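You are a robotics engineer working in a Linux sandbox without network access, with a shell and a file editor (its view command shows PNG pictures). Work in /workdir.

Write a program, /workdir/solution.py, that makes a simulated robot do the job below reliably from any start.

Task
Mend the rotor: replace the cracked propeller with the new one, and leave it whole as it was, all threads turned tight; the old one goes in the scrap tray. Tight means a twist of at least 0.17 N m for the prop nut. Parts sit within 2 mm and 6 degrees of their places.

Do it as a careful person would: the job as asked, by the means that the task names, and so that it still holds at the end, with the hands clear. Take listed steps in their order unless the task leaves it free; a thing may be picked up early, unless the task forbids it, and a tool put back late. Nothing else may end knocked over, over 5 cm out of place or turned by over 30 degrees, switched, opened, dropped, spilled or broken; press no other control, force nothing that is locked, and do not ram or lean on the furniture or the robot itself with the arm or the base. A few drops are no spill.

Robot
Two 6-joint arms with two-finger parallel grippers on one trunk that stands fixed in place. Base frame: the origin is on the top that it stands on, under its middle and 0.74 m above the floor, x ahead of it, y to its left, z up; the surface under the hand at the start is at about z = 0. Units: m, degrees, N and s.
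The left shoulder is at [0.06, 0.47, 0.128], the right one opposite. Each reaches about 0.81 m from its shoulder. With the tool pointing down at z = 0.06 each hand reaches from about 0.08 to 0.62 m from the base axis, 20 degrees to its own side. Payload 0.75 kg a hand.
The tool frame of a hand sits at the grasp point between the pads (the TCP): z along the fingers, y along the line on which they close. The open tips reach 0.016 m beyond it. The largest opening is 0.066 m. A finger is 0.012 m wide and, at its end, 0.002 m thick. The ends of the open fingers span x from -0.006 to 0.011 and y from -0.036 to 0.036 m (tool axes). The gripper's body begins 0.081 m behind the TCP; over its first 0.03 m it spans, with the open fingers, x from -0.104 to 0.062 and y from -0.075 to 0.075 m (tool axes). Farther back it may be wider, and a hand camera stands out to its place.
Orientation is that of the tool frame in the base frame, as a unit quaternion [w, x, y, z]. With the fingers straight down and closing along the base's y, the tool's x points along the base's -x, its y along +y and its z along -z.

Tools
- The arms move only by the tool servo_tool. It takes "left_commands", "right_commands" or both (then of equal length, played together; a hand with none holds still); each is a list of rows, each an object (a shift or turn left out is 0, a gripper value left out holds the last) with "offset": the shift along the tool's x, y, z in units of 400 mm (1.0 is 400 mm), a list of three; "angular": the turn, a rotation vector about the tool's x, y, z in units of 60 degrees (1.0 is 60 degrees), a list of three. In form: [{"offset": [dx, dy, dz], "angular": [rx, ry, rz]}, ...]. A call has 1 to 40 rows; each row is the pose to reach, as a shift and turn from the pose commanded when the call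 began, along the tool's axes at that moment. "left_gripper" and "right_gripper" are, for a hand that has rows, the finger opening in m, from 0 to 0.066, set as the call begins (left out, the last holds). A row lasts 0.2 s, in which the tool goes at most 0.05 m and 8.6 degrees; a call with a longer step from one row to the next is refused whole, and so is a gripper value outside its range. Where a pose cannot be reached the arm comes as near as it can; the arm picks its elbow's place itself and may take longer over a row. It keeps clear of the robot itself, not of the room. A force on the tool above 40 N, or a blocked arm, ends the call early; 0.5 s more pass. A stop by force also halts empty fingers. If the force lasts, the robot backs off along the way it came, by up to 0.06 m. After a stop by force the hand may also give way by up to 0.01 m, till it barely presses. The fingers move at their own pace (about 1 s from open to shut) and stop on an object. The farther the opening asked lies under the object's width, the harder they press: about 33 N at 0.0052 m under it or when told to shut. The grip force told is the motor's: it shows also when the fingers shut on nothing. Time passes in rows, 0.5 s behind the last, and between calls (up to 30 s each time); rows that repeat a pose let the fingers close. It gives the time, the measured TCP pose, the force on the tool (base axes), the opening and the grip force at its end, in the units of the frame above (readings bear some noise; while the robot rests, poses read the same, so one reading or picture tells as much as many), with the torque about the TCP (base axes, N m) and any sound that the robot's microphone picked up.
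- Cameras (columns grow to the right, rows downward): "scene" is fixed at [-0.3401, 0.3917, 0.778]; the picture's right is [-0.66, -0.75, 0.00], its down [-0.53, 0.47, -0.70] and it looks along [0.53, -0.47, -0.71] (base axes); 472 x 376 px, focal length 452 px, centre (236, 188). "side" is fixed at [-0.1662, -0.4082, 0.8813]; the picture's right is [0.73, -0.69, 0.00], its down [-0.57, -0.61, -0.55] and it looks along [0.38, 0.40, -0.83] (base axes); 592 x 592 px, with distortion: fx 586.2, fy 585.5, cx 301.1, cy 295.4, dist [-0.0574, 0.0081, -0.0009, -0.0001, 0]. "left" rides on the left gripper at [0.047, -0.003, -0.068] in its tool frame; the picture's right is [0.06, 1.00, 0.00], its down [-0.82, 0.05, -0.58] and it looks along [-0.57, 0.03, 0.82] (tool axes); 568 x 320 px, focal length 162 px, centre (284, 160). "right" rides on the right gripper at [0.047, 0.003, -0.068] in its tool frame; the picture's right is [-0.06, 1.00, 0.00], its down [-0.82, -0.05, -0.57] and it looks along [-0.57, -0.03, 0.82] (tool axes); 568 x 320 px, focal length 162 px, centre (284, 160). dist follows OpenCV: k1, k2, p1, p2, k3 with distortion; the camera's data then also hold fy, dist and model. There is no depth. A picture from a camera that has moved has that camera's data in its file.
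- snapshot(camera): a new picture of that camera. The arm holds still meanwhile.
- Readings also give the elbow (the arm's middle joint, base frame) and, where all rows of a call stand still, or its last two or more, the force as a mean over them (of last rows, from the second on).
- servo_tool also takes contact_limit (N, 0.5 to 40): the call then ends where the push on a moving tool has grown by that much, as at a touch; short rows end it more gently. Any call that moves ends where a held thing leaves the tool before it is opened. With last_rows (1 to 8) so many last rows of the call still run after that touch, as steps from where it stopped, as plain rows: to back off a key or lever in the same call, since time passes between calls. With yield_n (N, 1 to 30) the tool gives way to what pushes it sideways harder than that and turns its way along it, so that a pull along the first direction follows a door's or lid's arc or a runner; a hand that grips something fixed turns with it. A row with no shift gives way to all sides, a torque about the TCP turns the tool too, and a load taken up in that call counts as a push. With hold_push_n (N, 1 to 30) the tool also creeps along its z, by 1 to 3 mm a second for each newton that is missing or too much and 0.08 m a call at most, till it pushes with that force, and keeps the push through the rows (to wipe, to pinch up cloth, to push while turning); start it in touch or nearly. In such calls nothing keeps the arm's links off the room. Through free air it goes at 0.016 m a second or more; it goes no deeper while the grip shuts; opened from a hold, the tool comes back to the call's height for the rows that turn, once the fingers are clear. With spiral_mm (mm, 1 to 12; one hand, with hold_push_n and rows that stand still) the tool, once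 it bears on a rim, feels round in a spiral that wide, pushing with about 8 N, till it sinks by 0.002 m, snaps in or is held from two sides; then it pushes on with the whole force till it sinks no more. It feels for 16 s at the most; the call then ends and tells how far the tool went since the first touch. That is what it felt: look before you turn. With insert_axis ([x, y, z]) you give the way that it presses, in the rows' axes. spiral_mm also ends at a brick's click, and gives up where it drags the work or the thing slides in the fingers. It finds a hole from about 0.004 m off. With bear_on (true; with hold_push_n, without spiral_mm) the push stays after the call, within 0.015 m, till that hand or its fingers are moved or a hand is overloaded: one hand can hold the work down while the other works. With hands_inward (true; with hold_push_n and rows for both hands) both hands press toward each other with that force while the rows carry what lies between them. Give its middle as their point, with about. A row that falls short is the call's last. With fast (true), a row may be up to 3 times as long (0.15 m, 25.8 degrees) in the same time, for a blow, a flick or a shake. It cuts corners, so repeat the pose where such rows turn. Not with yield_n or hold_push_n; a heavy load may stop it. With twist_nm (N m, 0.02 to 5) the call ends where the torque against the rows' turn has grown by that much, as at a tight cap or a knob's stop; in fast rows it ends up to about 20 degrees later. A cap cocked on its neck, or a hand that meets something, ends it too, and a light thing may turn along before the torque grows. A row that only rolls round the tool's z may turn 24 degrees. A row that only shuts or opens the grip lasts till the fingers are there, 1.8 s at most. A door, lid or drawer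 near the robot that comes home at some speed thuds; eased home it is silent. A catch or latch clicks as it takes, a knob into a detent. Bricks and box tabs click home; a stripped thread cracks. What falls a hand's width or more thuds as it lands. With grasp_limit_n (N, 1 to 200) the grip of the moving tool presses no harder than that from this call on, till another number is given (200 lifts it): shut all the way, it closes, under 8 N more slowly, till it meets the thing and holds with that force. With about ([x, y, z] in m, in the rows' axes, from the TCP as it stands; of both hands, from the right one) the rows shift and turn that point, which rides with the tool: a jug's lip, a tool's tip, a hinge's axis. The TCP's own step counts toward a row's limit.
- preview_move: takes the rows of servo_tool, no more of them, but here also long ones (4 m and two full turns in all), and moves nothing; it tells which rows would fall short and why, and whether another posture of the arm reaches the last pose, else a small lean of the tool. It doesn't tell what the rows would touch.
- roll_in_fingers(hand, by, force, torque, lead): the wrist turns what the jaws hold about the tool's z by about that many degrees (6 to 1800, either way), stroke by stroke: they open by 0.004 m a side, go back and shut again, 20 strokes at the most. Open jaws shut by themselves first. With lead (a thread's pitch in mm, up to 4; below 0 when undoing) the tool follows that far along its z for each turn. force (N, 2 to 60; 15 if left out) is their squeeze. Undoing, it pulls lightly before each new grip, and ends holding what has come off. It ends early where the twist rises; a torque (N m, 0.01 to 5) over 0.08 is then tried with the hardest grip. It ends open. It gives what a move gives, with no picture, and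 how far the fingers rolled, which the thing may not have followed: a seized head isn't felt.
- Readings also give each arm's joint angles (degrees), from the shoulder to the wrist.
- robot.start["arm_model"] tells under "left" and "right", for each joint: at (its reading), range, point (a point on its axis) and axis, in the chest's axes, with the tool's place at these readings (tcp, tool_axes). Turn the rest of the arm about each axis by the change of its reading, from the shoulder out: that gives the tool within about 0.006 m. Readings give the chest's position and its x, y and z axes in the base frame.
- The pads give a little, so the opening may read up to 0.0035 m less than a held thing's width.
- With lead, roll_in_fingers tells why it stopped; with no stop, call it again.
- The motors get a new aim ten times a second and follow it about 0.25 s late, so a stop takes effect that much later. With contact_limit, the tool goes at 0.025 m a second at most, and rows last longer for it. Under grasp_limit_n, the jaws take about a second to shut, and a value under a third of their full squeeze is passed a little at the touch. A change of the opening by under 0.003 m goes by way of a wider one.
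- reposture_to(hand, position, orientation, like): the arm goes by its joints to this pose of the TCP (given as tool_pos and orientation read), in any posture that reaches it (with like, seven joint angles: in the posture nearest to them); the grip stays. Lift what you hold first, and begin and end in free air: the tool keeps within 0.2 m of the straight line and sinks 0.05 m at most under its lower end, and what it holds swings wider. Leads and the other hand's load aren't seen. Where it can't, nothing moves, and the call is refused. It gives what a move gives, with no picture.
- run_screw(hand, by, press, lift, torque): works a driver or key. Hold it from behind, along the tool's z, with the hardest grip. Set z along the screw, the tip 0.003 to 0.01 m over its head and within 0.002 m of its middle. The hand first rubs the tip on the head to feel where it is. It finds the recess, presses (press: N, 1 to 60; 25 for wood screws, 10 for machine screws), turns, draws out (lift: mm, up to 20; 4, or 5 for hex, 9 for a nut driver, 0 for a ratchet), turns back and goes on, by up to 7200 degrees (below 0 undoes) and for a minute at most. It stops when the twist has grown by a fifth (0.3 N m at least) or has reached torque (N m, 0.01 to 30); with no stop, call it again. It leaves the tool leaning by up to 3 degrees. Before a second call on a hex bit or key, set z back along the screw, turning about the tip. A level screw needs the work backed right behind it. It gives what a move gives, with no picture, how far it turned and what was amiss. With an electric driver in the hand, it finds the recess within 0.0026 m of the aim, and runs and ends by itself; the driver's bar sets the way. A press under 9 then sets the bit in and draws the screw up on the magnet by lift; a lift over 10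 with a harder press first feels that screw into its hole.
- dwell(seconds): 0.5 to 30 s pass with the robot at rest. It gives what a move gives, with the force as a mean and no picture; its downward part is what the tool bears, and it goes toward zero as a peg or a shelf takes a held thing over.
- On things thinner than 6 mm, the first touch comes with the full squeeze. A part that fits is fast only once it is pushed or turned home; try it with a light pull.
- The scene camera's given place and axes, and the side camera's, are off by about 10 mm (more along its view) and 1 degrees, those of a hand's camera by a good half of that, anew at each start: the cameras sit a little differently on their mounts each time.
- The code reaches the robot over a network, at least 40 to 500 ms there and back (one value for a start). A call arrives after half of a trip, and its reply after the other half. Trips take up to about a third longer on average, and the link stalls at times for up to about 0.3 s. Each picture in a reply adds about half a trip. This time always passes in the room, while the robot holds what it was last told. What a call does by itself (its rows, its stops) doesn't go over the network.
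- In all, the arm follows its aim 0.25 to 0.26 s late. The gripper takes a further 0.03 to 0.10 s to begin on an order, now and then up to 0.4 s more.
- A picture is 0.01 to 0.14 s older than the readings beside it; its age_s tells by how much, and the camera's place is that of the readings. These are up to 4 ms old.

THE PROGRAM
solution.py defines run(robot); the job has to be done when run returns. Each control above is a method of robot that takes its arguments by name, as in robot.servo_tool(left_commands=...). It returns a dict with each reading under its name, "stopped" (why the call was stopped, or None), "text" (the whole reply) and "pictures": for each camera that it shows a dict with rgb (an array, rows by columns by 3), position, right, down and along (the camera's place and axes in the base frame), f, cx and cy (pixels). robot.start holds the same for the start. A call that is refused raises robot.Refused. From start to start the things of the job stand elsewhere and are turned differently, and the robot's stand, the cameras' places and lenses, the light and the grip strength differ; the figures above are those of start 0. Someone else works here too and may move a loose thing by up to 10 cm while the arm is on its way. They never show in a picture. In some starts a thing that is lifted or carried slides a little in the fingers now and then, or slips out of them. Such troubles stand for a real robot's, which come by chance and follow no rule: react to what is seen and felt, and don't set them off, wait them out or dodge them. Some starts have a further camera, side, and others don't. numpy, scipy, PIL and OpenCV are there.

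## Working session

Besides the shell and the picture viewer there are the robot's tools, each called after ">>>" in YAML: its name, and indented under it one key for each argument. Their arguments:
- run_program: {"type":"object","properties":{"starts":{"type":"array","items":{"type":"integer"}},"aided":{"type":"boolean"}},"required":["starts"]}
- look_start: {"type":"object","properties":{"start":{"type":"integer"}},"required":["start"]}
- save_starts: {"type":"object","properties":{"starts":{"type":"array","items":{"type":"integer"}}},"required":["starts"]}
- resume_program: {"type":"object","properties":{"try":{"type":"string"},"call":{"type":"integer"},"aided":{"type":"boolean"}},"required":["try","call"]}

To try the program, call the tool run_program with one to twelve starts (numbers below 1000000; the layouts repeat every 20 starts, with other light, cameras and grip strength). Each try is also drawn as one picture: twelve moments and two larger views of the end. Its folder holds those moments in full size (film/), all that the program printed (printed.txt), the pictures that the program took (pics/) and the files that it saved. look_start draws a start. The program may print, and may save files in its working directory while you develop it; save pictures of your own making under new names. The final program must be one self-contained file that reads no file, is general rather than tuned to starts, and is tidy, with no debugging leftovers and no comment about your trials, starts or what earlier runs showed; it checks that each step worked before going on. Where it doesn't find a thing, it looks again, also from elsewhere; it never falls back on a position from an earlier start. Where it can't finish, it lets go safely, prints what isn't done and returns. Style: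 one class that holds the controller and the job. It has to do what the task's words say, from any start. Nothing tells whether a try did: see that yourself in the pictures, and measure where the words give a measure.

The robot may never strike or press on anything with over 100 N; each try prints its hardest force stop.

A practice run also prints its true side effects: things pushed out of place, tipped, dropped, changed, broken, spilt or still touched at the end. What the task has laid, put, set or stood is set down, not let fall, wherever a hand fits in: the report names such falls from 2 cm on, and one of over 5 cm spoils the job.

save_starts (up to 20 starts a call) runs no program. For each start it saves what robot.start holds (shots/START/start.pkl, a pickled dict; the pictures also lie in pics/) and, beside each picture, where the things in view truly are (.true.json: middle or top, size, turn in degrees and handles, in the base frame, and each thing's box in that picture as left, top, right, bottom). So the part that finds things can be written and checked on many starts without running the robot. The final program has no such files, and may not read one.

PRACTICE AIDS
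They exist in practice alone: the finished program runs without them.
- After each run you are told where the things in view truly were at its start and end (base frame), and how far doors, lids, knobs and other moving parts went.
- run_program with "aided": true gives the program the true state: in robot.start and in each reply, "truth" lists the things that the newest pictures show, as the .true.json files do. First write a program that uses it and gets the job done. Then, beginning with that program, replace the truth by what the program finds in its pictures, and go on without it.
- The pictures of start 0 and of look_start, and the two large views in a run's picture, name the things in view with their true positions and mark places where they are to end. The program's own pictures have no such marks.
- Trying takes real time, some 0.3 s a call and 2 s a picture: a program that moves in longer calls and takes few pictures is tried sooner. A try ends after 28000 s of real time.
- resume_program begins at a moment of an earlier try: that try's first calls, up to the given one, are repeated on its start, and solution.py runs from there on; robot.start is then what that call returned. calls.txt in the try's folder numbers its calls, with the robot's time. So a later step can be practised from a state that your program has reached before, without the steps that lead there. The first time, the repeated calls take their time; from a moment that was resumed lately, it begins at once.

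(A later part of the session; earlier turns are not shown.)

```bash
cd /workdir && sed -n 1,420p solution.py
```

```text
"""Mend the rotor: change the cracked propeller on the thrust stand.

Lengths are in mm and angles in degrees; poses are 4x4 matrices. The arms' readings are some
millimetres and degrees off, so each hand measures with its own camera where things lie in the
frame of its own readings, and moves in that frame.
"""
from contextlib import suppress
from functools import partial
from itertools import product
from types import SimpleNamespace

import cv2
import numpy as np
from scipy.spatial.transform import Rotation

HANDS = ('left', 'right')
SIDE = {'left': 1, 'right': -1}
OPEN = 66.0
TIP = 16.0
WRIST = 200.0
REACH = 588.0
CRUISE = 210.0

# Directions in log-RGB along which a body stands out from what surrounds it.
DARK = (-1 / 3, -1 / 3, -1 / 3)
LIGHT = (1 / 3, 1 / 3, 1 / 3)
BLUE = (-1.0, 0.0, 1.0)
WARM = (1.5, 0.5, -2.0)
WOOD = (1.5, 0.7, -1.4)
RED = (1.0, -1.0, 0.0)
ANY = (0.0, 0.0, 0.0)


def pose(x=0.0, y=0.0, z=0.0, rx=0.0, ry=0.0, rz=0.0):
    """A shift and a rotation vector as a matrix."""
    out = np.eye(4)
    out[:3, :3] = Rotation.from_rotvec([rx, ry, rz], degrees=True).as_matrix()
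    out[:3, 3] = x, y, z
    return out


def vector(matrix):
    """The inverse of pose()."""
    return np.r_[matrix[:3, 3], Rotation.from_matrix(matrix[:3, :3]).as_rotvec(degrees=True)]


def inverse(matrix):
    return np.linalg.inv(matrix)


def transform(matrix, points):
    return np.asarray(points) @ matrix[:3, :3].T + matrix[:3, 3]


def wrap(angle, period=360.0):
    return (angle + period / 2) % period - period / 2


def heading(direction):
    return np.degrees(np.arctan2(direction[1], direction[0]))


def turned(place, rotation):
    """A pose turned about its own origin by a rotation vector in the base frame."""
    out = pose(0, 0, 0, *rotation) @ place
    out[:3, 3] = place[:3, 3]
    return out


def tilt(direction):
    """The rotation vector that leans the vertical over into a direction."""
    axis = np.cross((0, 0, 1), direction)
    return axis * np.degrees(np.arccos(np.clip(direction[2], -1, 1))) / max(np.linalg.norm(axis), 1e-9)


def down(x, y, z, yaw):
    """A tool pose with the fingers straight down and the camera on the side opposite to yaw."""
    return pose(x, y, z, rz=yaw) @ pose(ry=180)


def cylinder(radius, *heights):
    angles = np.linspace(0, 2 * np.pi, 40, endpoint=False)
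    return np.array([[radius * np.cos(a), radius * np.sin(a), z] for z in heights for a in angles])


def box(xs, ys, zs):
    return np.array([[x, y, z] for x in xs for y in ys for z in zs], float)


def body(corners, cue=None, margin=3, weight=1.0):
    """A convex body. Its outline is matched if it has a cue; it hides what lies behind it if it has a margin."""
    return SimpleNamespace(corners=corners, cue=cue, margin=margin, weight=weight)


def project(view, points):
    return points[..., :2] / np.maximum(points[..., 2:], 1.0) * view.focal + view.centre


def sample(image, pixels):
    flat = pixels.astype(np.float32).reshape(-1, pixels.shape[-2], 2)
    parts = [cv2.remap(image, flat[i:i + 30000], None, cv2.INTER_LINEAR, borderMode=cv2.BORDER_REPLICATE)
             for i in range(0, len(flat), 30000)]
    return np.concatenate(parts).reshape(pixels.shape[:-1] + image.shape[2:])


def log_colours(view, mask, blur):
    """The picture's log colours; not a number where it is masked or ends."""
    levels = np.log(cv2.GaussianBlur(view.image, (0, 0), blur) + 12)
    levels[mask > 0] = levels[[0, -1]] = levels[:, [0, -1]] = np.nan
    return levels


def outline(view, place, bodies, mask, gap=1.5):
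    """Visible points on the silhouettes of bodies, listed front to back, and the mask of what they hide."""
    mask = mask.copy()
    height, width = mask.shape
    to_camera = inverse(view.camera) @ place
    found = [(np.zeros((0, 3)), np.zeros((0, 2)), np.zeros((0, 3)), np.zeros(0), np.zeros(0))]
    for index, item in enumerate(bodies):
        seen = transform(to_camera, item.corners)
        ahead = seen[:, 2] > 5
        if ahead.sum() < 3:
            continue
        pixels = project(view, seen[ahead])
        hull = cv2.convexHull(pixels.astype(np.float32), returnPoints=False)[:, 0]
        if item.cue and ahead.all():
            step = pixels[np.roll(hull, -1)] - pixels[hull]
            length = np.linalg.norm(step, axis=1)
            run = np.r_[0, np.cumsum(length)]
            at = np.linspace(0, run[-1], int(np.clip(run[-1] / gap, 12, 600)), endpoint=False) + 1e-3
            side = np.searchsorted(run, at) - 1
            a, b = hull[side], np.roll(hull, -1)[side]
            t = (at - run[side]) / length[side]
            u, v = np.rint(pixels[a] + t[:, None] * step[side]).astype(int).T
            t = (t * seen[a, 2] / (t * seen[a, 2] + (1 - t) * seen[b, 2]))[:, None]
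            keep = (u > 3) & (u < width - 4) & (v > 3) & (v < height - 4)
            keep[keep] = mask[v[keep], u[keep]] == 0
            count = keep.sum()
            found.append(((item.corners[a] * (1 - t) + item.corners[b] * t)[keep],
                          (step[side][:, ::-1] * (1, -1) / length[side, None])[keep],
                          np.tile(item.cue, (count, 1)), np.full(count, item.weight), np.full(count, index)))
        if item.margin:
            polygon = np.rint(np.clip(pixels[hull], -3000, 3000)).astype(np.int32)
            cv2.fillConvexPoly(mask, polygon, 1)
            cv2.polylines(mask, [polygon], True, 1, item.margin)
    points, normals, cues, weights, owners = map(np.concatenate, zip(*found))
    return SimpleNamespace(points=points, normals=normals, cues=cues, weights=weights, owners=owners, mask=mask)


def contrast(difference, cues):
    """How well a difference of log colours across an edge agrees with its cue."""
    return np.where(cues.any(-1), (difference * cues).sum(-1), 0.6 * np.linalg.norm(difference, axis=-1))


def find_edges(view, pixels, edge, reach):
    """The offset along each normal to the likeliest edge with the right contrast, and how clear it is."""
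    steps = np.arange(-reach - 2, reach + 2.01, 0.5)
    profile = sample(view.image, pixels[:, None] + steps[None, :, None] * edge.normals[:, None])
    slope = np.linalg.norm(profile[:, 2:] - profile[:, :-2], axis=2)[:, 2:-2]
    level = np.log(profile + 12)
    across = level[:, :-8] + level[:, 1:-7] - level[:, 8:] - level[:, 7:-1]
    agreement = np.clip(2 * contrast(across, edge.cues[:, None]), 0, 1)
    middle, steps = slope[:, 1:-1], steps[4:-4]
    peak = (middle >= slope[:, :-2]) & (middle >= slope[:, 2:])
    merit = np.sqrt(middle) * agreement * peak * np.exp(-0.5 * (steps / reach) ** 2)
    row, best = np.arange(len(pixels)), merit.argmax(1)
    a, b, c = slope[row, best], slope[row, best + 1], slope[row, best + 2]
    offset = steps[best] + 0.25 * (a - c) / np.minimum(a - 2 * b + c, -1e-3)
    return offset, (merit[row, best] > 0) * agreement[row, best] * np.clip(b / 15, 0, 1)


def search(view, place, bodies, mask, spans, pivot=np.eye(4), blur=2.5, count=1):
    """The best poses of a grid about place, 25 mm apart at least; spans gives (range, step) by axis."""
    edge = outline(view, place, bodies, view.clear, gap=1.5 * blur)
    if len(edge.points) < 8:
        return [place]
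    axes = [np.arange(-spans[k][0], spans[k][0] + 1e-6, spans[k][1]) if k in spans else [0.0]
            for k in ('x', 'y', 'z', 'rx', 'ry', 'rz')]
    grid = np.stack(np.meshgrid(*axes), -1).reshape(-1, 6)
    levels = log_colours(view, mask, blur / 2)
    to_camera = inverse(view.camera) @ place @ pivot
    points = transform(inverse(pivot), edge.points)
    merit = []
    for part in np.array_split(grid, len(grid) // 4000 + 1):
        turn = Rotation.from_rotvec(part[:, 3:], degrees=True).as_matrix()
        pixels = project(view, transform(to_camera, points @ turn.transpose(0, 2, 1) + part[:, None, :3]))
        across = sample(levels, pixels - blur * edge.normals) - sample(levels, pixels + blur * edge.normals)
        merit.append(np.clip(np.nan_to_num(contrast(across, edge.cues)), 0, 0.6) @ edge.weights)
    merit, best = np.concatenate(merit), []
    for _ in range(count):
        best.append(grid[merit.argmax()])
        merit[np.linalg.norm(grid[:, :3] - best[-1][:3], axis=1) < 25] = -1
    return [place @ pivot @ pose(*b) @ inverse(pivot) for b in best]


def fit(view, place, bodies, mask, sigma, pivot=np.eye(4), prior=None, reaches=(5, 3.5, 2.5, 2, 2)):
    """Refine a pose on the picture's edges. sigma tells how far it may lie from the prior, about the pivot."""
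    origin = (place if prior is None else prior) @ pivot
    current = place @ pivot
    stiffness = np.diag(np.asarray(sigma, float) ** -2)
    for reach in reaches:
        edge = outline(view, current @ inverse(pivot), bodies, mask)
        if len(edge.points) < 8:
            return SimpleNamespace(place=place, score=0.0, shares=np.zeros(len(bodies)))
        points = transform(inverse(pivot), edge.points)
        target = project(view, transform(inverse(view.camera) @ current, points))
        offset, clarity = find_edges(view, target, edge, reach)
        target += offset[:, None] * edge.normals
        for narrowing in 0.6 ** np.arange(4):
            to_camera = inverse(view.camera) @ current
            seen = transform(to_camera, points)
            error = ((target - project(view, seen)) * edge.normals).sum(1)
            weight = clarity * edge.weights / (1 + (error / max(0.35, 0.45 * reach * narrowing)) ** 2) ** 2 / 0.36
            shift = np.c_[edge.normals, -(edge.normals * seen[:, :2]).sum(1) / seen[:, 2]] * view.focal / seen[:, 2:]
            shift = shift @ to_camera[:3, :3]
            jacobian = np.c_[shift, np.radians(np.cross(points, shift))]
            pull = jacobian.T @ (weight * error) - stiffness @ vector(inverse(origin) @ current)
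            current = current @ pose(*np.linalg.solve(jacobian.T @ (jacobian * weight[:, None]) + stiffness, pull))
    matched = clarity * (np.abs(error) < 0.9)
    shares = [matched[edge.owners == k].sum() / max(8, (edge.owners == k).sum()) for k in range(len(bodies))]
    return SimpleNamespace(place=current @ inverse(pivot), score=matched.mean(), shares=np.array(shares))


def moved(bodies, place, matched=True):
    return [body(transform(place, b.corners), b.cue if matched else None, b.margin, b.weight) for b in bodies]


def fingers(corners, opening, cue=None, margin=7):
    return [body((corners + (0, opening / 2, 0)) * (1, side, 1), cue, margin) for side in (-1, 1)]


def propeller(cue):
    """Bore, pin holes, blade roots, hub and blades; the blades lie along y."""
    sections = ((19, 8.0, 2.4), (62, 13.7, 3.4), (104, 11.0, 1.7), (128, 7.4, 0.4), (141, 2.4, 0.0))
    blade = np.array([[s * width, radius, 6.5 - s * rise] for radius, width, rise in sections for s in (1, -1)])
    return ([body(cylinder(4.17, 13), DARK, 0, 2)]
            + [body(cylinder(1.76, 13) + (s * 10.85, 0, 0), DARK, 0, 2) for s in (-1, 1)]
            + [body(box((-8, 8), (s * 12, s * 19), (2, 11)), margin=1) for s in (-1, 1)]
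            + [body(cylinder(16.5, 0, 13), cue)] + [body(blade * (s, s, 1), cue, 5) for s in (-1, 1)])


# One finger, in the tool frame, with y counted outward from its pad.
FINGER_TIP = np.array([[12.53, 10.78, -4], [9.11, 0.03, 16.04], [-1.22, 0.01, 16.01], [-17.85, 4.65, -30]])
FINGER = np.r_[FINGER_TIP, [[9.1, 2.5, 16], [18, 22, -30], [18, 4, -30], [-18, 22, -30], [24, 40, -55],
                            [-31, 4, -55], [24, 4, -55]]]

# Each part has its frame at the middle of its underside; the stand has its own on the table, under the shaft.
NUT = [body(cylinder(4.33, 19), DARK, 0), body(cylinder(14.5, 3.2, 19), WARM)]
WASHER = [body(cylinder(4.7, 9), ANY, 0), body(cylinder(15.5, 0, 9), BLUE)]
TRAY = [body(np.r_[box((-165, 165), (-47, 47), (0, 28)), box((-157, 157), (-55, 55), (0, 28))], RED)]
TRAY_RIM = np.r_[box(range(-164, 165, 8), (-54, 54), (14, 28)), box((-164, 164), range(-48, 49, 8), (14, 28))]
BLADES = box((-14, 0, 14), range(-140, 141, 10), (112, 125))
BLADE_TIPS = box((0,), (-140, 140), (6.5,))
SHAFT_TOP, THREAD_PITCH, THREAD_TURNS = 148.0, 1.25, 6.1
STAND = [body(cylinder(4, 112, SHAFT_TOP)), body(cylinder(17.3, 107, 112)), body(box((-7, 7), (-32, -20), (80, 104))),
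         body(cylinder(23.96, 107.3), BLUE), body(box((15, 62), (-16, 16), (30, 85)), margin=4),
         body(cylinder(28.0, 73.1, 74.7), LIGHT, weight=0.5), body(box((-62, -28), (-35, 35), (8, 22)), margin=2),
         body(box((-60, 60), (-60, 60), (0, 8)), DARK)]
HOVER = SHAFT_TOP + 18
STROKE = 320.0
THREAD_TOP = 134 + THREAD_PITCH * THREAD_TURNS
ATTEMPTS = 5

# Shares of an outline that must match: as a rule, and where a part has the colour of what lies behind it.
SURE, FAINT = 0.55, 0.35

# Cross sections of the half open hand: z, least x, greatest x and half width, in the tool frame.
HAND = np.array([[-200, -104, 62, 75], [-81, -104, 62, 75], [-68, -35, 55, 70], [-55, -31, 24, 65],
                 [-30, -18, 18, 47], [-4, -8, 13, 36], [16, -2, 10, 28]], float)

# Where the left hand goes to look over the table (x, y, yaw); the right hand mirrors it.
LOOKOUTS = ((230, 330, -90), (180, 200, -40), (280, 130, -140), (250, 400, -10), (260, 300, -175), (230, 330, 70))


def part(name, bodies, width, height, seat, offset, state):
    """A loose part. seat is the height of its underside on the stand, offset its place across the fingertips."""
    return SimpleNamespace(name=name, bodies=bodies, width=width, height=height, seat=seat, offset=offset,
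                           bladed=len(bodies) > 2, state=state, place=None, grip=None, spot=None)


class RotorRepair:
    def __init__(self, robot):
        self.robot = robot
        self.state = dict(robot.start)
        self.shoulder = {h: 1000 * (np.array(self.state['chest position']) + self.state['arm_model'][h]['point'][1])
                         for h in HANDS}
        self.level = {h: np.zeros(3) for h in HANDS}
        self.command = {h: self.reading(h) for h in HANDS}
        self.mount = {h: inverse(self.reading(h)) @ self.camera_pose(self.state['pictures'][h]) for h in HANDS}
        self.nut = part('prop nut', NUT, 29, 19, 134, 0.0, 'on')
        self.washer = part('prop washer', WASHER, 31, 9, 125, 3.0, 'on')
        self.old = part('cracked propeller', propeller(WARM), 33, 13, 112, 3.0, 'on')
        self.new = part('new propeller', propeller(WOOD), 33, 13, 112, 3.0, 'loose')
        self.parts = self.nut, self.washer, self.old, self.new
        self.stand = {}
        self.tray = self.obstacles = self.fitter = self.busy = None

    # ------------------------------------------------------------------ readings

    def reading(self, hand):
        w, x, y, z = self.state[hand + '_orientation']
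        return pose(*1000 * np.array(self.state[hand + '_tool_pos']),
                    *Rotation.from_quat([x, y, z, w]).as_rotvec(degrees=True))

    def azimuth(self, hand, place):
        """The yaw at which the wrist is in the middle of its range."""
        return heading(place[:2, 3] - self.shoulder[hand][:2])

    def levelled(self, hand, place, sign=1):
        """A pose as read, corrected for the hand's unread tilt; with sign -1, the way back."""
        return turned(place, sign * pose(rz=self.azimuth(hand, place))[:3, :3] @ self.level[hand])

    def tool(self, hand):
        return self.levelled(hand, self.reading(hand))

    def aim(self, hand):
        return self.levelled(hand, self.command[hand])

    def opening(self, hand):
        return 1000 * self.state[hand + '_opening']

    def reaches(self, hand, place):
        wrist = transform(self.levelled(hand, place, -1), (0, 0, -WRIST))
        return np.linalg.norm(wrist - self.shoulder[hand]) < REACH

    def nearer(self, place):
        return min(HANDS, key=lambda h: np.linalg.norm(place[:2, 3] - self.shoulder[h][:2]))

    # ------------------------------------------------------------------ motion

    def send(self, hand, steps, opening=None, **options):
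        """Play steps (shift and rotation vector from the present command); tell whether they ran to their end."""
        options[hand + '_commands'] = [{'offset': (s[:3] / 400).tolist(), 'angular': (s[3:] / 60).tolist()}
                                       for s in steps]
        if opening is not None:
            options[hand + '_gripper'] = float(np.clip(opening, 0, OPEN)) / 1000
        self.state.update(self.robot.servo_tool(**options))
        if self.state['stopped'] or 'hold_push_n' in options:
            self.command[hand] = self.reading(hand)
        else:
            self.command[hand] = self.command[hand] @ pose(*steps[-1])
        for item in self.parts:
            if item.state == 'held' and not self.holds(hand, item):
                raise RuntimeError(f'the {item.name} has slipped out of the fingers')
        return not self.state['stopped']

    def split(self, hand, place):
        """Position, lean and yaw of a tool pose, with the yaw inside the wrist's range."""
        lean, middle = tilt(-place[:3, 2]), self.azimuth(hand, place)
        return np.r_[place[:3, 3], lean, middle + wrap(heading(-turned(place, -lean)[:3, 0]) - middle)]

    def move(self, hand, target, opening=None, step=30.0):
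        """Aim at a pose along a straight line, bent only where it would graze the trunk."""
        first, last = self.split(hand, self.aim(hand)), self.split(hand, target)
        change, middle = last - first, (first + last) / 2
        if np.hypot(*middle[:2]) < min(160, np.hypot(*first[:2]), np.hypot(*last[:2])) - 15:
            middle[:2] *= 185 / np.hypot(*middle[:2])
            for end in (pose(*middle[:6]) @ down(0, 0, 0, middle[6]), target):
                self.move(hand, end, opening, step)
            return
        turn = np.linalg.norm(change[3:6]) + abs(change[6])
        count = int(np.ceil(max(np.linalg.norm(change[:3]) / step, turn / 8, 1e-6)))
        path = [self.levelled(hand, pose(*p[:6]) @ down(0, 0, 0, p[6]), -1)
                for p in np.linspace(first, last, count + 1)[1:]]
        for i in range(0, count, 20):
            back = inverse(self.command[hand])
            if not self.send(hand, [vector(back @ p) for p in path[i:i + 20]], opening):
                raise RuntimeError(self.state['stopped'])

    def travel(self, hand, target, opening=None, step=30.0):
        """Rise, cross above everything on the table, and come down to a pose."""
        start = self.aim(hand)
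        change = self.split(hand, target) - self.split(hand, start)
        if np.linalg.norm(change[:2]) > 60 or np.linalg.norm(change[3:]) > 25:
            for end in (start, target):
                if end[2, 3] < CRUISE - 15:
                    self.move(hand, pose(z=CRUISE - end[2, 3]) @ end, opening, step)
        self.move(hand, target, opening, step)

    def miss(self, hand, target):
        """How far the tool is from a pose: shift and rotation vector in the base frame."""
        now = self.tool(hand)
        return np.r_[now[:3, 3] - target[:3, 3], vector(now @ inverse(target))[3:]]

    def eased(self, hand, target, limit=1.2):
        """The target, pitched a little about its TCP so that the shoulder, which sticks most, can stay put."""
        wrist, goal = (transform(p, (0, 0, -WRIST)) for p in (self.tool(hand), target))
        forearm = wrist - 1000 * np.array(self.state[hand + '_elbow'])
        axis = pose(rz=self.azimuth(hand, target))[:3, 1]
        lever = forearm @ np.cross(axis, goal - target[:3, 3])
        pitch = np.degrees(forearm @ (wrist - goal) * lever / (lever ** 2 + 1e8))
        return turned(target, axis * np.clip(pitch, -limit, limit))

    def settle(self, hand, target, across, along, stride=12.0):
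        """Correct the aim until the soft arm really reads the pose; give up where something is in the way."""
        gain, before = 0.7, np.inf
        for _ in range(18):
            miss = self.miss(hand, self.eased(hand, target))
            if np.hypot(*miss[:2]) < across and abs(miss[2]) < along and np.linalg.norm(miss[3:]) < 0.7 + across / 2:
                return True
            if np.linalg.norm(self.state[hand + '_wrist_force']) > 24 or abs(self.miss(hand, self.aim(hand))[2]) > 45:
                break
            stuck = abs(miss[2]) > along and abs(miss[2] - before) < 0.5
            gain, before = min(1.5 * gain, 2.0) if stuck else 0.7, miss[2]
            shift = np.clip(-miss[:3] * (0.7, 0.7, gain), -stride, stride)
            self.move(hand, pose(*shift) @ turned(self.aim(hand), -0.7 * miss[3:]))
        return False

    def rise(self, hand, height, across, along, stride=9.0):
        """Go straight up from rest; first take up the shoulder's friction, which would drag the hand inward."""
        target = pose(z=height) @ self.tool(hand)
        hinge = pose(*self.shoulder[hand], rz=self.azimuth(hand, target))
        self.move(hand, hinge @ pose(ry=-1.8) @ inverse(hinge) @ self.aim(hand))
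        self.settle(hand, target, across, along, stride)

    def press(self, hand, force, seconds, turns=(0.0,), **options):
        """Creep straight down until the tool pushes with a force, swinging through turns about the vertical."""
        axis = self.command[hand][:3, :3].T @ (0, 0, -1)
        angles = np.interp(np.linspace(0, 1, int(5 * seconds)), np.linspace(0, 1, len(turns)), turns)
        steps = [np.r_[0, 0, 0, angle * axis] for angle in angles]
```

```bash
cd /workdir && sed -n 420,760p solution.py
```

```text
        steps = [np.r_[0, 0, 0, angle * axis] for angle in angles]
        self.send(hand, steps, hold_push_n=force, insert_axis=axis.tolist(), **options)

    def grip(self, hand, opening, **options):
        return self.send(hand, [np.zeros(6)], opening, **options)

    def roll(self, hand, angle, advance=0.0, rate=20.0, **options):
        """Turn about the tool's axis while advancing along it."""
        count = int(np.ceil(abs(angle) / rate + 1e-6))
        return self.send(hand, np.linspace(0, 1, count + 1)[1:, None] * (0, 0, advance, 0, 0, angle), **options)

    def vantage(self, hand, place, distance, turn=0.0):
        """A pose that points the fingers at a place from a distance, leaning as far as the reach demands."""
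        yaw = self.azimuth(hand, place)
        poses = [pose(*place[:3, 3], rz=yaw) @ pose(ry=-lean) @ down(0, 0, distance, turn) for lean in range(0, 46, 3)]
        return next((p for p in poses if self.reaches(hand, p)), poses[-1])

    def clear(self, hand, tool, margin=8.0):
        """Whether the hand has room at a pose."""
        blades = [BLADES] * ('on' in (self.old.state, self.new.state))
        points = np.r_[transform(self.stand[hand], np.concatenate([self.obstacles] + blades)),
                       transform(self.tray, TRAY_RIM)]
        x, y, z = transform(inverse(tool), points).T
        low, high, half = (np.interp(z, HAND[:, 0], HAND[:, k]) for k in (1, 2, 3))
        corners = np.concatenate([box(s[1:3], (-s[3], s[3]), s[:1]) for s in HAND[:-2]])
        return (np.max([low - x, x - high, abs(y) - half, z - TIP], 0).min() > margin
                and transform(inverse(self.stand[hand]) @ tool, corners)[:, 2].min() > 4)

    def use(self, hand):
        """Give one hand, or none, the middle of the table; the other draws back."""
        if self.busy not in (None, hand):
            self.travel(self.busy, down(250, SIDE[self.busy] * 400, 290, -SIDE[self.busy] * 45), OPEN)
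        self.busy = hand

    # ------------------------------------------------------------------ seeing

    @staticmethod
    def camera_pose(picture):
        axes = np.c_[picture['right'], picture['down'], picture['along']]
        return pose(*1000 * np.array(picture['position']), *Rotation.from_matrix(axes).as_rotvec(degrees=True))

    def look(self, hand, held=None):
        """A new picture from a hand, with its camera's pose and a mask of its fingers and what they hold."""
        picture = self.robot.snapshot(camera=hand)['pictures'][hand]
        view = SimpleNamespace(image=picture['rgb'].astype(np.float32), focal=picture['f'], hand=hand,
                               centre=np.array([picture['cx'], picture['cy']]) - 0.5, tool=self.tool(hand))
        view.camera = view.tool @ self.mount[hand]
        view.clear = np.zeros(view.image.shape[:2], np.uint8)
        hiding = fingers(FINGER, self.opening(hand)) + (moved(held.bodies, held.grip, False) if held else [])
        view.mask = outline(view, view.tool, hiding, view.clear).mask
        return view

    def calibrate(self, hand):
        """Find where the camera really sits on the hand from the outline of the fingers."""
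        nominal, found = self.mount[hand], []
        for (x, y, yaw), opening in product(LOOKOUTS[:3], (OPEN, 40.0, 54.0, 28.0)):
            self.move(hand, down(x, SIDE[hand] * y, 300, SIDE[hand] * yaw))
            self.grip(hand, opening)
            view = self.look(hand)
            shape = fingers(FINGER_TIP, opening, DARK, 0)
            start = search(view, view.tool, shape, view.clear, dict(x=(14, 1), y=(14, 1), z=(27, 1.5)), nominal, 2)[0]
            result = fit(view, start, shape, view.clear, (4, 4, 8, 0.4, 0.4, 0.4), nominal, view.tool)
            shift = vector(inverse(result.place @ nominal) @ view.camera)
            if result.score < 0.45:
                continue
            for other in found:
                if np.linalg.norm(shift[:3] - other[:3]) < 1.5:
                    self.mount[hand] = nominal @ pose(*(shift + other) / 2)
                    return
            found.append(shift)
        raise RuntimeError(f'the {hand} camera does not show its fingers clearly')

    def overlook(self, hands):
        """Pictures from one lookout after another, each with the place on the table that it shows best."""
        for x, y, yaw in LOOKOUTS:
            for hand in hands:
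                self.use(hand)
                place = pose(x, SIDE[hand] * y, rz=SIDE[hand] * yaw)
                self.travel(hand, place @ down(0, 0, 300, 0), OPEN)
                yield self.look(hand), pose(*transform(place, (150, 0, 0)))

    def discover(self, name, hands, spot):
        """Look over the table until spot(view, near, span) is sure of a thing."""
        for view, near in self.overlook(hands):
            result = spot(view, near, 290)
            if result.score > SURE:
                return pose(*result.place[:2, 3], rz=heading(result.place[:3, 0]))
        raise RuntimeError(f'the {name} is nowhere to be seen')

    def stand_model(self):
        """The stand with what is on it now, front to back."""
        bodies = moved(NUT, pose(z=self.nut.seat)) if self.nut.state == 'on' else []
        top = max([p.seat + p.height for p in (self.washer, self.old, self.new) if p.state == 'on'] + [self.new.seat])
        bodies.append(body(cylinder(4, top, SHAFT_TOP)))
        if self.washer.state == 'on':
            bodies += moved(WASHER[1:], pose(z=self.washer.seat), self.nut.state != 'on')
        for item in (self.old, self.new):
            if item.state == 'on':
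                bodies += moved(item.bodies[3:], pose(z=item.seat))
        return bodies + STAND[1:]

    def spot_stand(self, view, near, span):
        bodies, pivot, results = self.stand_model(), pose(z=140), []
        round_parts = (moved(NUT[1:], pose(z=self.nut.seat)) if self.nut.state == 'on' else []) + STAND[1:4]
        for place in search(view, near, round_parts, view.mask, dict(x=(span, 3), y=(span, 3)), blur=2, count=4):
            for yaw in (0, 90):
                start = search(view, place @ pose(rz=yaw), bodies, view.mask, dict(rx=(6, 2), ry=(6, 2), rz=(12, 4)),
                               pivot, 3)[0]
                results.append(fit(view, start, bodies, view.mask, (20, 20, 10, 4, 4, 10), pivot))
        return max(results, key=lambda r: r.score)

    @staticmethod
    def spot_tray(view, near, span):
        spans = dict(x=(span, 8), y=(span, 8), rz=(12, 6))
        starts = [search(view, near @ pose(rz=yaw), TRAY, view.mask, spans, blur=5)[0] for yaw in range(0, 180, 30)]
        return max((fit(view, s, TRAY, view.mask, (30, 30, 6, 3, 3, 10), reaches=(8, 6, 4, 3, 2)) for s in starts),
                   key=lambda r: r.score)

    def spot_part(self, item, view, near, span):
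        pivot, results = pose(z=item.height), []
        twins = [body(cylinder(40, 0, 30) + other.place[:3, 3]) for other in (self.old, self.new)
                 if item.bladed and other is not item and other.state == 'loose']
        mask = outline(view, np.eye(4), twins, view.mask).mask
        round_parts = [item.bodies[0], item.bodies[5 if item.bladed else 1]]
        for place in search(view, near, round_parts, mask, dict(x=(span, 2), y=(span, 2)), blur=1.5, count=6):
            for yaw in range(0, 180, 30) if item.bladed else [0]:
                spans = dict(x=(2, 2), y=(2, 2), rz=(15, 2)) if item.bladed else dict(x=(4, 1), y=(4, 1), z=(12, 4))
                start = search(view, place @ pose(rz=yaw), item.bodies, mask, spans, pivot, 2)[0]
                results.append(fit(view, start, item.bodies, mask, (10, 10, 8, 4, 4, 10), pivot, reaches=(3, 2)))
        return max(results, key=lambda r: r.score)

    def measure_stand(self, hand, height=178.0, turn=0.0):
        """Measure the stand from above and, as it stands upright, the hand's unread tilt."""
        self.use(hand)
        bodies, pivot = self.stand_model(), pose(z=140)
        for higher, swing in ((0, 0), (25, 35), (60, -35)):
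            self.travel(hand, self.vantage(hand, self.stand[hand] @ pivot, height + higher - 140, turn + swing), OPEN)
            view = self.look(hand)
            start = search(view, self.stand[hand], bodies, view.mask, dict(x=(8, 1), y=(8, 1), z=(8, 2)), pivot, 2)[0]
            result = fit(view, start, bodies, view.mask, (8, 8, 8, 2, 2, 3), pivot)
            if result.score < 0.7:
                result = max(result, self.spot_stand(view, self.stand[hand], 75), key=lambda r: r.score)
            if result.score > SURE and (result.shares > SURE).sum() > 2:
                break
        else:
            raise RuntimeError('the stand is not where it was seen')
        lean = tilt(result.place[:3, 2])
        self.level[hand] = self.level[hand] - pose(rz=-self.azimuth(hand, view.tool))[:3, :3] @ lean
        upright = turned(view.tool, -lean) @ inverse(view.tool)
        self.stand[hand], view.camera = upright @ result.place, upright @ view.camera
        return view

    def inspect(self, hand, item):
        """Look whether a part is on the shaft, and note its place there; return its height, if so."""
        bodies, pivot = item.bodies[1:], pose(z=item.height)
        span = (SHAFT_TOP - item.seat) / 2
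        spans = dict(z=(span + 1, 0.5), rz=(90, 2)) if item.bladed else dict(z=(span + 1, 0.5))
        for height, turn in ((178, 0), (190, 30)):
            view = self.measure_stand(hand, height, turn)
            mask = outline(view, self.stand[hand], [body(cylinder(4, SHAFT_TOP - 8, SHAFT_TOP))], view.mask).mask
            start = search(view, self.stand[hand] @ pose(z=item.seat + span), bodies, mask, spans, pivot, 1.5)[0]
            result = fit(view, start, bodies, mask, (0.2, 0.2, 3, 0.5, 0.5, 3), pivot)
            found = vector(inverse(self.stand[hand]) @ result.place)
            if result.score > (FAINT if item is self.washer else SURE):
                item.state, item.place = 'on', self.stand[hand] @ pose(z=found[2], rz=found[5])
                return found[2]
        item.state = 'loose'
        return None

    def seated(self, hand, item):
        height = self.inspect(hand, item)
        return height is not None and height < item.seat + 1.7

    def measure_tray(self, view):
        """Note the place of the tray, and in it that of the old propeller; tell whether the picture shows it."""
        result = self.spot_tray(view, pose(*self.tray[:2, 3]), 130)
        if result.score > SURE:
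            self.tray = pose(*result.place[:3, 3], rz=heading(result.place[:3, 0]))
        self.old.spot = inverse(self.stand[view.hand]) @ self.tray @ pose(z=4, rz=90)
        return result.score > SURE

    def in_tray(self, hand):
        """Look whether the old propeller lies inside the tray."""
        for _ in range(2):
            self.use(hand)
            turn = wrap(heading(self.tray[:3, 1]) - self.azimuth(hand, self.tray), 180)
            self.travel(hand, self.vantage(hand, self.tray, 200, turn), OPEN)
            view = self.look(hand)
            if self.measure_tray(view):
                result = self.spot_part(self.old, view, self.tray @ pose(z=4), 30)
                tips = transform(inverse(self.tray) @ result.place, BLADE_TIPS)
                return result.score > SURE and (abs(tips) < (162, 52, 28)).all()
            self.tray = self.discover('scrap tray', HANDS, self.spot_tray)
        return False

    def measure_part(self, hand, item, span):
        """Refine the place of a loose part near the fingers."""
        view, pivot = self.look(hand), pose(z=item.height)
        spans = dict(x=(span, 1), y=(span, 1), z=(span, 2))
        start = search(view, item.place, item.bodies[:6], view.mask, spans, pivot, 1.5)[0]
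        if item.bladed:
            start = search(view, start, item.bodies, view.mask, dict(rx=(6, 2), ry=(24, 4), rz=(6, 1)), pivot, 1.5)[0]
        sigma = (10, 10, 10, 3, 8, 5) if item.bladed else (10, 10, 10, 0.5, 0.5, 1)
        result = fit(view, start, item.bodies, view.mask, sigma, pivot)
        if result.score < 0.5:
            raise RuntimeError(f'the {item.name} has moved')
        item.place = result.place

    def measure_grip(self, hand, item):
        """See how a part sits in the fingers; anything may show through its bore."""
        view, pivot, bore = self.look(hand), pose(z=item.height / 2), item.bodies[0]
        bodies = [body(bore.corners, ANY, bore.margin, bore.weight)] + item.bodies[1:]
        expected = view.tool @ item.grip
        result = fit(view, expected, bodies, view.mask, (1, 3, 3, 4, 2, 2), pivot)
        skewed, swung = dict(y=(6, 1), z=(3, 1), rz=(24, 1)), dict(y=(9, 1), z=(11, 1), rx=(40, 2))
        for spans in (skewed, swung) if item.bladed else (swung,):
            if result.score > 0.8:
                break
            start = search(view, expected, bodies, view.mask, spans, pivot, 1.5)[0]
            slid = fit(view, start, bodies, view.mask, (1, 5, 5, 8, 2, 2), pivot)
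            swing = abs(vector(inverse(expected) @ slid.place)[3])
            if slid.score > result.score + max(0.05, swing / 130):
                result = slid
        if result.score > FAINT:
            item.grip = inverse(view.tool) @ result.place

    def map_table(self, views):
        """Note what the hands must keep clear of, and choose bare table near the stand for the nut and the washer."""
        xs, ys = np.mgrid[-240:301:6, -420:421:6]
        ground, distance = np.stack([xs, ys, 0 * xs], -1), np.hypot(xs, ys)
        pixels = [project(v, transform(inverse(v.camera) @ self.stand[v.hand], ground)) for v in views]
        colours = np.array([sample(log_colours(v, v.mask, 0.8), p) for v, p in zip(views, pixels)])
        colours -= np.nanmedian(colours[:, distance < 200], 1)[:, None, None]
        oddness = np.linalg.norm(colours - 0.75 * colours.mean(3, keepdims=True), axis=3)
        clutter = np.nan_to_num(oddness, nan=1).min(0)
        leaflet = ground[(np.fmin.reduce(colours @ BLUE) > 0.08) & (np.fmin.reduce(colours @ DARK) < 0.15) & (xs > 110)]

        hand, to_stand = self.fitter, inverse(self.stand[self.fitter])
        self.obstacles = np.concatenate(
            [cylinder(28, *range(10, 115, 13)), cylinder(15, 125, 140, 153), box((45, 62), (-16, 0, 16), (30, 55, 85)),
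             transform(to_stand, np.r_[cylinder(50, 10, 30, 50), cylinder(30, *range(70, 400, 25))])]
            + [leaflet[::2] + (0.6 * z, 0, z) for z in range(20, 261, 30)])

        clutter = cv2.dilate(clutter, cv2.getStructuringElement(cv2.MORPH_ELLIPSE, (15, 15)))
        cost = distance + 4000 * np.maximum(clutter - 0.05, 0)
        waiting = [self.washer, self.nut]
        for index in np.argsort(cost, axis=None):
            spot = pose(*ground.reshape(-1, 3)[index])
            if self.washer.spot is not None and np.linalg.norm(spot[:2, 3] - self.washer.spot[:2, 3]) < 58:
                continue
            tool = self.stand[hand] @ spot @ down(0, 0, TIP, -90 * SIDE[hand])
            if self.reaches(hand, pose(z=HOVER) @ tool) and all(self.clear(hand, pose(x=d) @ tool) for d in (-8, 8)):
                waiting.pop(0).spot = spot
                if not waiting:
                    return
        raise RuntimeError('there is no bare table to put the nut and the washer on')

    def find(self, hand, item):
        """Find a loose part from close by: where it was last, else anywhere. Return the hand that stands over it."""
        def close_look(finder, place):
            self.use(finder)
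            self.travel(finder, self.vantage(finder, place, 200), OPEN)
            view = self.look(finder)
            result = self.spot_part(item, view, pose(*place[:2, 3]), 140)
            if result.score > SURE:
                item.place = result.place if item.bladed else pose(*result.place[:3, 3])
            return result.score > SURE

        if close_look(hand, item.place):
            return hand
        for view, near in self.overlook(sorted(HANDS, key=lambda h: h != hand)):
            result = self.spot_part(item, view, near, 290)
            place = pose(*result.place[:2, 3])
            finder = hand if self.reaches(hand, place @ down(0, 0, 100, 0)) else self.nearer(place)
            room = self.clear(finder, self.vantage(finder, place, 200))
            if result.score > 0.45 and room and close_look(finder, place):
                return finder
        raise RuntimeError(f'the {item.name} is nowhere to be seen')

    # ------------------------------------------------------------------ handling

    def facing(self, hand, item, place, turn=0.0):
        """The same place of a part, spun as far as its symmetry allows to suit the wrist."""
        angle = wrap(self.azimuth(hand, place) + turn - heading(place[:3, 1]))
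        return place @ pose(rz=180 * round(angle / 180) if item.bladed else angle)

    def best_grip(self, hand, item):
        """The pose of a part in the fingers, which lean as far as it takes to bring it over the shaft."""
        over = self.facing(hand, item, self.stand[hand] @ pose(z=HOVER))
        for lean in range(0, 22 if item.bladed else 1, 3):
            hold = pose(z=item.height / 2, rz=90) @ pose(ry=180 - lean) @ pose(-item.offset, 0, item.height / 2 - TIP)
            if self.reaches(hand, over @ hold):
                break
        return inverse(hold)

    def approach(self, hand, item, place):
        """The clear tool pose in reach that comes nearest to holding a part at a place, and that place spun to suit."""
        middle, options = pose(z=item.height / 2), []
        pitches = {pitch: middle @ pose(rx=pitch) @ inverse(item.grip @ middle) for pitch in range(-150, 151, 5)}
        for spin in range(0, 360, 180 if item.bladed else 15):
            spun = place @ pose(rz=spin)
            for pitch, hold in pitches.items():
                tool = spun @ hold
                wrist = abs(wrap(heading(-tool[:3, 0]) - self.azimuth(hand, tool)))
                if tool[2, 2] < -0.75 and wrist < 160:
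                    options.append((abs(pitch) + 0.03 * wrist + 30 * abs(tool[2, 1]), tool, spun))
        for margin, (_, tool, spun) in product((8, 1, -6), sorted(options, key=lambda o: o[0])):
            way = [tool @ pose(z=-back) for back in (0, 40, 80)]
            if all(self.reaches(hand, p) and self.clear(hand, p, margin) for p in way + [pose(z=60) @ way[-1]]):
                return tool, spun
        raise RuntimeError(f'the {hand} hand has no room for the {item.name}')

    def holds(self, hand, item):
        """Whether a part is still between the shut fingers; a grip that goes slack for a moment has not lost it."""
        return self.opening(hand) > 0.7 * item.width

    @staticmethod
    def depth(item):
        """How far the fingertips reach down the side of a held part."""
        return item.height - transform(inverse(item.grip), (4, 0, TIP))[2]

    def over_shaft(self, hand, item):
        """The foot of the stand, spun so that the hand can bring a part over it in its present grip; or None."""
        options = []
        for spin in range(0, 360, 180 if item.bladed else 15):
            place = self.stand[hand] @ pose(rz=spin)
            tool = place @ pose(z=HOVER) @ inverse(item.grip)
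            wrist = abs(self.split(hand, tool)[6] - self.azimuth(hand, tool))
            if tool[2, 2] < -0.87 and wrist < 165 and self.reaches(hand, pose(z=-10) @ tool):
                options.append((wrist, place))
        return min(options, key=lambda o: o[0])[1] if options else None

    def carried(self, hand, item):
        return self.tool(hand) @ item.grip

    def on_stand(self, hand, item):
        """The shift and rotation vector of a held part from the foot of the stand."""
        return vector(inverse(self.stand[hand]) @ self.carried(hand, item))

    def on_shaft(self, hand, item):
        x, y, z = self.on_stand(hand, item)[:3]
```

```bash
cd /workdir && sed -n 760,1090p solution.py
```

```text
        x, y, z = self.on_stand(hand, item)[:3]
        return np.hypot(x, y) < 5 and z < SHAFT_TOP - 4

    def feel_down(self, hand, item, target):
        """Slide the lightly closed fingers down a part on the shaft until they rest on the wider one under it."""
        for above in (5.0, 8.0):
            self.settle(hand, pose(z=above) @ target, 0.9, 1.8)
            self.grip(hand, 0, grasp_limit_n=3)
            if self.opening(hand) < item.width + 0.3:
                self.press(hand, 8, 2)
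                return
            self.grip(hand, item.width + 13, grasp_limit_n=200)

    def touch_down(self, hand, axis, target):
        """Lower the open fingers along a loose part's axis until they touch; then take the arm's weight off them."""
        if axis[2] < 0.993:
            self.settle(hand, pose(*17 * axis) @ target, 1.2, 2.5)
        self.settle(hand, pose(*4.5 * axis) @ target, 0.9, 2.2)
        self.press(hand, 2, 2)
        for _ in range(3):
            if self.state[hand + '_wrist_force'][2] > 8:
                self.move(hand, pose(z=2) @ self.aim(hand))

    def seize(self, hand, item, place):
        """Close the fingers, which are open over a part, on it, as deep as what lies under it allows."""
        target = place @ inverse(item.grip)
        if item.state == 'loose':
            self.touch_down(hand, place[:3, 2], target)
        elif item is self.nut:
            self.settle(hand, pose(z=4.5) @ target, 0.9, 2.2)
        else:
            self.feel_down(hand, item, target)
        if not self.grip(hand, 0, grasp_limit_n=200):
            self.grip(hand, 0)
        if not -3.2 < self.opening(hand) - item.width < 0.0:
            self.withdraw(hand, item, item.state, 25)
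            raise RuntimeError(f'the fingers do not close on the {item.name}')
        item.grip, item.state = inverse(self.tool(hand)) @ place, 'held'
        item.grip[1, 3] -= transform(item.grip, (0, 0, item.height / 2))[1]

    def withdraw(self, hand, item, state, height=45.0):
        """Let go of a part and lift the fingers clear of it."""
        if item.state == 'held':
            item.place = self.carried(hand, item)
        item.state = state
        self.grip(hand, item.width + 16)
        self.rise(hand, height, 4, height / 2, 12)

    def lift_off(self, hand, item):
        """Draw a held part up off the shaft; tell whether it came."""
        self.rise(hand, HOVER - self.on_stand(hand, item)[2], 3, 9, 7)
        return self.on_stand(hand, item)[2] > SHAFT_TOP + 6

    def take_off(self, hand, item):
        """Take a part off the shaft, if it is there."""
        if self.inspect(hand, item) is None:
            return
        item.grip, place = self.best_grip(hand, item), self.facing(hand, item, item.place)
        self.move(hand, pose(z=SHAFT_TOP + 5 - place[2, 3]) @ place @ inverse(item.grip), item.width + 13)
        self.seize(hand, item, place)
        if not self.lift_off(hand, item):
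            raise RuntimeError(f'the {item.name} does not come off')
        self.measure_grip(hand, item)

    def carry(self, hand, item, target):
        """Bring a held part over the stand's height to a tool pose; a propeller turns where its blades have room."""
        def aloft(tool):
            return pose(z=max(0.0, (self.stand[hand] @ pose(z=HOVER))[2, 3] - (tool @ item.grip)[2, 3])) @ tool

        way = [aloft(self.aim(hand))]
        if item.bladed:
            room = self.tray[:2, 3] if item is self.old else (200, -240)
            if way[0][0, 3] < 175 and abs(way[0][1, 3]) < 150:
                way.append(pose(175 - way[0][0, 3], SIDE[hand] * 60) @ way[0])
            way += [pose(*room - p[:2, 3], 15) @ p for p in (way[0], aloft(target))]
        for place in way + [aloft(target), target]:
            if np.abs(vector(inverse(self.aim(hand)) @ place)).max() > 3:
                self.move(hand, place, step=16)
                self.measure_grip(hand, item)

    def set_down(self, hand, item):
        """Set a held part down on its spot."""
        place = self.stand[hand] @ item.spot
        tool = self.approach(hand, item, place)[0]
        if np.abs(vector(inverse(self.tool(hand)) @ tool)).max() > 35:
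            self.carry(hand, item, pose(z=45) @ tool)
            tool = self.approach(hand, item, place)[0]
        self.settle(hand, pose(z=24) @ tool, 2.5, 7)
        self.press(hand, 3, 4)
        self.withdraw(hand, item, 'loose')

    def pick_up(self, hand, item):
        """Take a loose part that the hand has just found, and lift it a little."""
        for back, span in ((80, 14), (38, 8)):
            item.grip = self.best_grip(hand, item)
            tool, item.place = self.approach(hand, item, item.place)
            item.grip = inverse(tool) @ item.place
            self.travel(hand, tool @ pose(z=-back))
            self.measure_part(hand, item, span)
        if item.spot is None:
            item.spot = inverse(self.stand[hand]) @ pose(*item.place[:2, 3], 4, rz=heading(item.place[:3, 0]))
        self.grip(hand, item.width + 13)
        self.seize(hand, item, item.place)
        self.rise(hand, 20, 4, 5)
        if item.bladed:
            tips = transform(self.carried(hand, item), BLADE_TIPS)[:, :2] - self.shoulder[hand][:2]
            tip = min(tips, key=np.linalg.norm)
            self.move(hand, pose(*tip * max(0.0, 135 / np.linalg.norm(tip) - 1)) @ self.aim(hand), step=10)
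        if self.tool(hand)[2, 2] > -0.96:
            self.move(hand, self.aim(hand) @ pose(z=-60), step=16)
        self.measure_grip(hand, item)

    def fetch(self, hand, item):
        """Get a loose part into the fingers, straight and deep enough for the shaft."""
        for share in (0.55, 0.4, 0.3, 0.3):
            finder = self.find(hand, item)
            self.pick_up(finder, item)
            if finder == hand and self.depth(item) > share * item.height and self.over_shaft(hand, item) is not None:
                return
            self.set_down(finder, item)
        raise RuntimeError(f'the {item.name} cannot be gripped well')

    def bring_over(self, hand, item):
        """Line a held part up just over the shaft, making up for the arm's sag before the last stretch."""
        def above(height):
            foot = self.over_shaft(hand, item)
            if foot is None:
                raise RuntimeError(f'the {item.name} has turned in the fingers')
            return foot @ pose(z=height) @ inverse(item.grip)

        side = (self.carried(hand, item) - self.stand[hand])[:2, 3]
        self.carry(hand, item, pose(*side * 45 / max(np.linalg.norm(side), 45)) @ above(HOVER + 10))
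        sag = -self.miss(hand, self.aim(hand))[2]
        self.move(hand, above(HOVER + max(0, sag - 6)), step=16)
        self.measure_grip(hand, item)
        self.settle(hand, above(SHAFT_TOP + 6), 0.6, 3.5)
        if np.hypot(*self.on_stand(hand, item)[:2]) > 2:
            raise RuntimeError(f'the {item.name} does not come over the shaft')

    def put_on(self, hand, item, height):
        """Thread a held part on to the shaft until its underside is at a height."""
        self.bring_over(hand, item)
        self.press(hand, 4, 4)
        if self.on_stand(hand, item)[2] > SHAFT_TOP - 4:
            self.press(hand, 8, 2, spiral_mm=3)
        for _ in range(2):
            if height + 2 + max(0, self.depth(item) - item.height) < self.on_stand(hand, item)[2] < SHAFT_TOP - 4:
                self.press(hand, 6, 5, (0, 6, -6, 6, -6, 0))
        if not self.on_shaft(hand, item):
            raise RuntimeError(f'the {item.name} does not go on to the shaft')

    def take_nut(self, hand, height, turn):
        """Grip the nut on the shaft anew, with the wrist wound to a turn from the middle of its range."""
        nut = self.nut
        nut.grip, nut.state = self.best_grip(hand, nut), 'on'
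        self.grip(hand, nut.width + 15)
        place = self.facing(hand, nut, self.stand[hand] @ pose(z=np.clip(height, nut.seat, THREAD_TOP)), turn)
        self.roll(hand, self.split(hand, self.aim(hand))[6] - self.split(hand, place @ inverse(nut.grip))[6])
        self.seize(hand, nut, place)

    def tighten(self, hand):
        """Turn the nut by small steps until it resists with a twist well over the one asked for."""
        twists = [0.0, 0.0]
        for _ in range(45):
            self.roll(hand, 2.5)
            twists.append(self.state[hand + '_torque'][2])
            if min(twists[-3:]) > 0.3:
                break
        return np.convolve(twists, np.ones(3) / 3).max() > 0.25

    # ------------------------------------------------------------------ the job

    def survey(self):
        for hand in HANDS:
            self.calibrate(hand)
        self.new.place = self.discover(self.new.name, HANDS[::-1], partial(self.spot_part, self.new))
        self.tray = self.discover('scrap tray', HANDS, self.spot_tray)
        self.stand = dict.fromkeys(HANDS, self.discover('stand', HANDS, self.spot_stand))
        self.fitter = 'left' if self.reaches('left', self.stand['left'] @ down(0, 0, 175, 0)) else 'right'
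        views = []
        for hand in sorted(HANDS, key=lambda h: h == self.fitter):
            views += [self.measure_stand(hand, height) for height in (270, 205)]
        views.append(self.measure_stand(self.fitter, 270, 70 * SIDE[self.fitter]))
        self.map_table(views)
        self.old.spot = inverse(self.stand['left']) @ self.tray @ pose(z=4, rz=90)

    def remove_nut(self, hand, nut):
        """Unscrew the nut and set it down; one that only rests on the end of the thread is lifted without turning."""
        height = self.inspect(hand, nut) if nut.state == 'on' else None
        if height is None:
            return
        resting = height > THREAD_TOP - 2
        for _ in range(11):
            self.take_nut(hand, height, 0 if resting else -STROKE / 2)
            if not resting:
                self.roll(hand, -STROKE, -THREAD_PITCH * STROKE / 360)
                height += THREAD_PITCH * STROKE / 360
            if resting or height > THREAD_TOP:
                aim = self.aim(hand)
                if self.lift_off(hand, nut):
                    self.set_down(hand, nut)
                    return
                self.move(hand, aim)
            resting = False
        raise RuntimeError('the prop nut does not come off')

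    def remove_washer(self, hand, washer):
        if washer.state == 'on':
            self.take_off(hand, washer)
        if washer.state == 'held':
            self.set_down(hand, washer)

    def scrap_propeller(self, hand, old):
        if old.state == 'on':
            self.take_off(hand, old)
        old.bodies = propeller(ANY)
        if old.state == 'loose':
            if self.in_tray(hand):
                return
            hand = self.find(hand, old)
            self.pick_up(hand, old)
        across = self.facing(hand, old, pose(*self.tray[:2, 3], HOVER + 15, rz=heading(self.tray[:3, 0])))
        self.carry(hand, old, across @ inverse(old.grip))
        self.measure_tray(self.look(hand, old))
        self.set_down(hand, old)
        if not self.in_tray(hand):
            raise RuntimeError('the cracked propeller does not lie in the scrap tray')

    def fit_part(self, hand, item):
        if item.state == 'on':
            self.take_off(hand, item)
        if item.state == 'loose':
            self.measure_stand(hand)
            self.fetch(hand, item)
        self.put_on(hand, item, item.seat)
        self.withdraw(hand, item, 'on')
        if not self.seated(hand, item):
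            raise RuntimeError(f'the {item.name} does not sit on the stand')

    def fit_nut(self, hand, nut):
        if nut.state == 'loose':
            self.measure_stand(hand)
            self.fetch(hand, nut)
            self.put_on(hand, nut, THREAD_TOP)
            height = THREAD_TOP
        else:
            height = self.inspect(hand, nut)
        if height is None:
            raise RuntimeError('the prop nut is not on the shaft')
        for _ in range(9):
            self.take_nut(hand, height, STROKE / 2)
            push = dict(hold_push_n=3) if height > THREAD_TOP - 2 else {}
            free = self.roll(hand, STROKE, THREAD_PITCH * STROKE / 360, 10, twist_nm=0.1, **push)
            height -= THREAD_PITCH * STROKE / 360
            if not free:
                break
        self.withdraw(hand, nut, 'on')
        if not self.seated(hand, nut):
            if not free:
                self.remove_nut(hand, nut)
            raise RuntimeError('the prop nut does not run down to the washer')
        self.take_nut(hand, nut.seat, 60)
        tight = self.tighten(hand)
        self.withdraw(hand, nut, 'on')
        if not (tight and self.seated(hand, nut)):
            raise RuntimeError('the prop nut does not get tight')

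    def recover(self, item):
        """After a mishap, free the hand and find out whether its part is on the shaft."""
        hand = self.busy
        if item.state != 'held':
            self.rise(hand, 30, 8, 15)
        elif self.holds(hand, item) and not self.on_shaft(hand, item):
            self.rise(hand, 20, 8, 10)
            self.set_down(hand, item)
        else:
            self.withdraw(hand, item, 'loose', 30)
            self.inspect(hand, item)

    def persist(self, step, hand, item):
        """Do a step of the job, starting it anew after a mishap."""
        for attempt in range(ATTEMPTS):
            try:
                if attempt:
                    self.recover(item)
                return step(hand, item)
            except RuntimeError:
                if attempt == ATTEMPTS - 1:
                    raise

    def let_go(self):
        """Set down whatever is still in the fingers: on its spot, or else on what lies under it."""
        for item in self.parts:
            with suppress(RuntimeError, self.robot.Refused):
                if item.state == 'held':
                    self.recover(item)
            with suppress(RuntimeError, self.robot.Refused):
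                if item.state == 'held':
                    for _ in range(4):
                        self.press(self.busy, 3, 6)
                    self.withdraw(self.busy, item, 'loose')

    def run(self):
        steps = [('take off the prop nut', self.remove_nut, None, self.nut),
                 ('take off the prop washer', self.remove_washer, None, self.washer),
                 ('put the cracked propeller in the scrap tray', self.scrap_propeller, 'left', self.old),
                 ('fit the new propeller', self.fit_part, 'right', self.new),
                 ('fit the prop washer', self.fit_part, None, self.washer),
                 ('fit and tighten the prop nut', self.fit_nut, None, self.nut)]
        try:
            self.survey()
            while steps:
                _, step, hand, item = steps[0]
                self.persist(step, hand or self.fitter, item)
                steps.pop(0)
        except (RuntimeError, self.robot.Refused) as error:
            print(f'Stopped, as {error}. Not done: {"; ".join(step[0] for step in steps)}.')
            self.let_go()
        with suppress(RuntimeError, self.robot.Refused):
            self.use(None)


def run(robot):
    RotorRepair(robot).run()
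```

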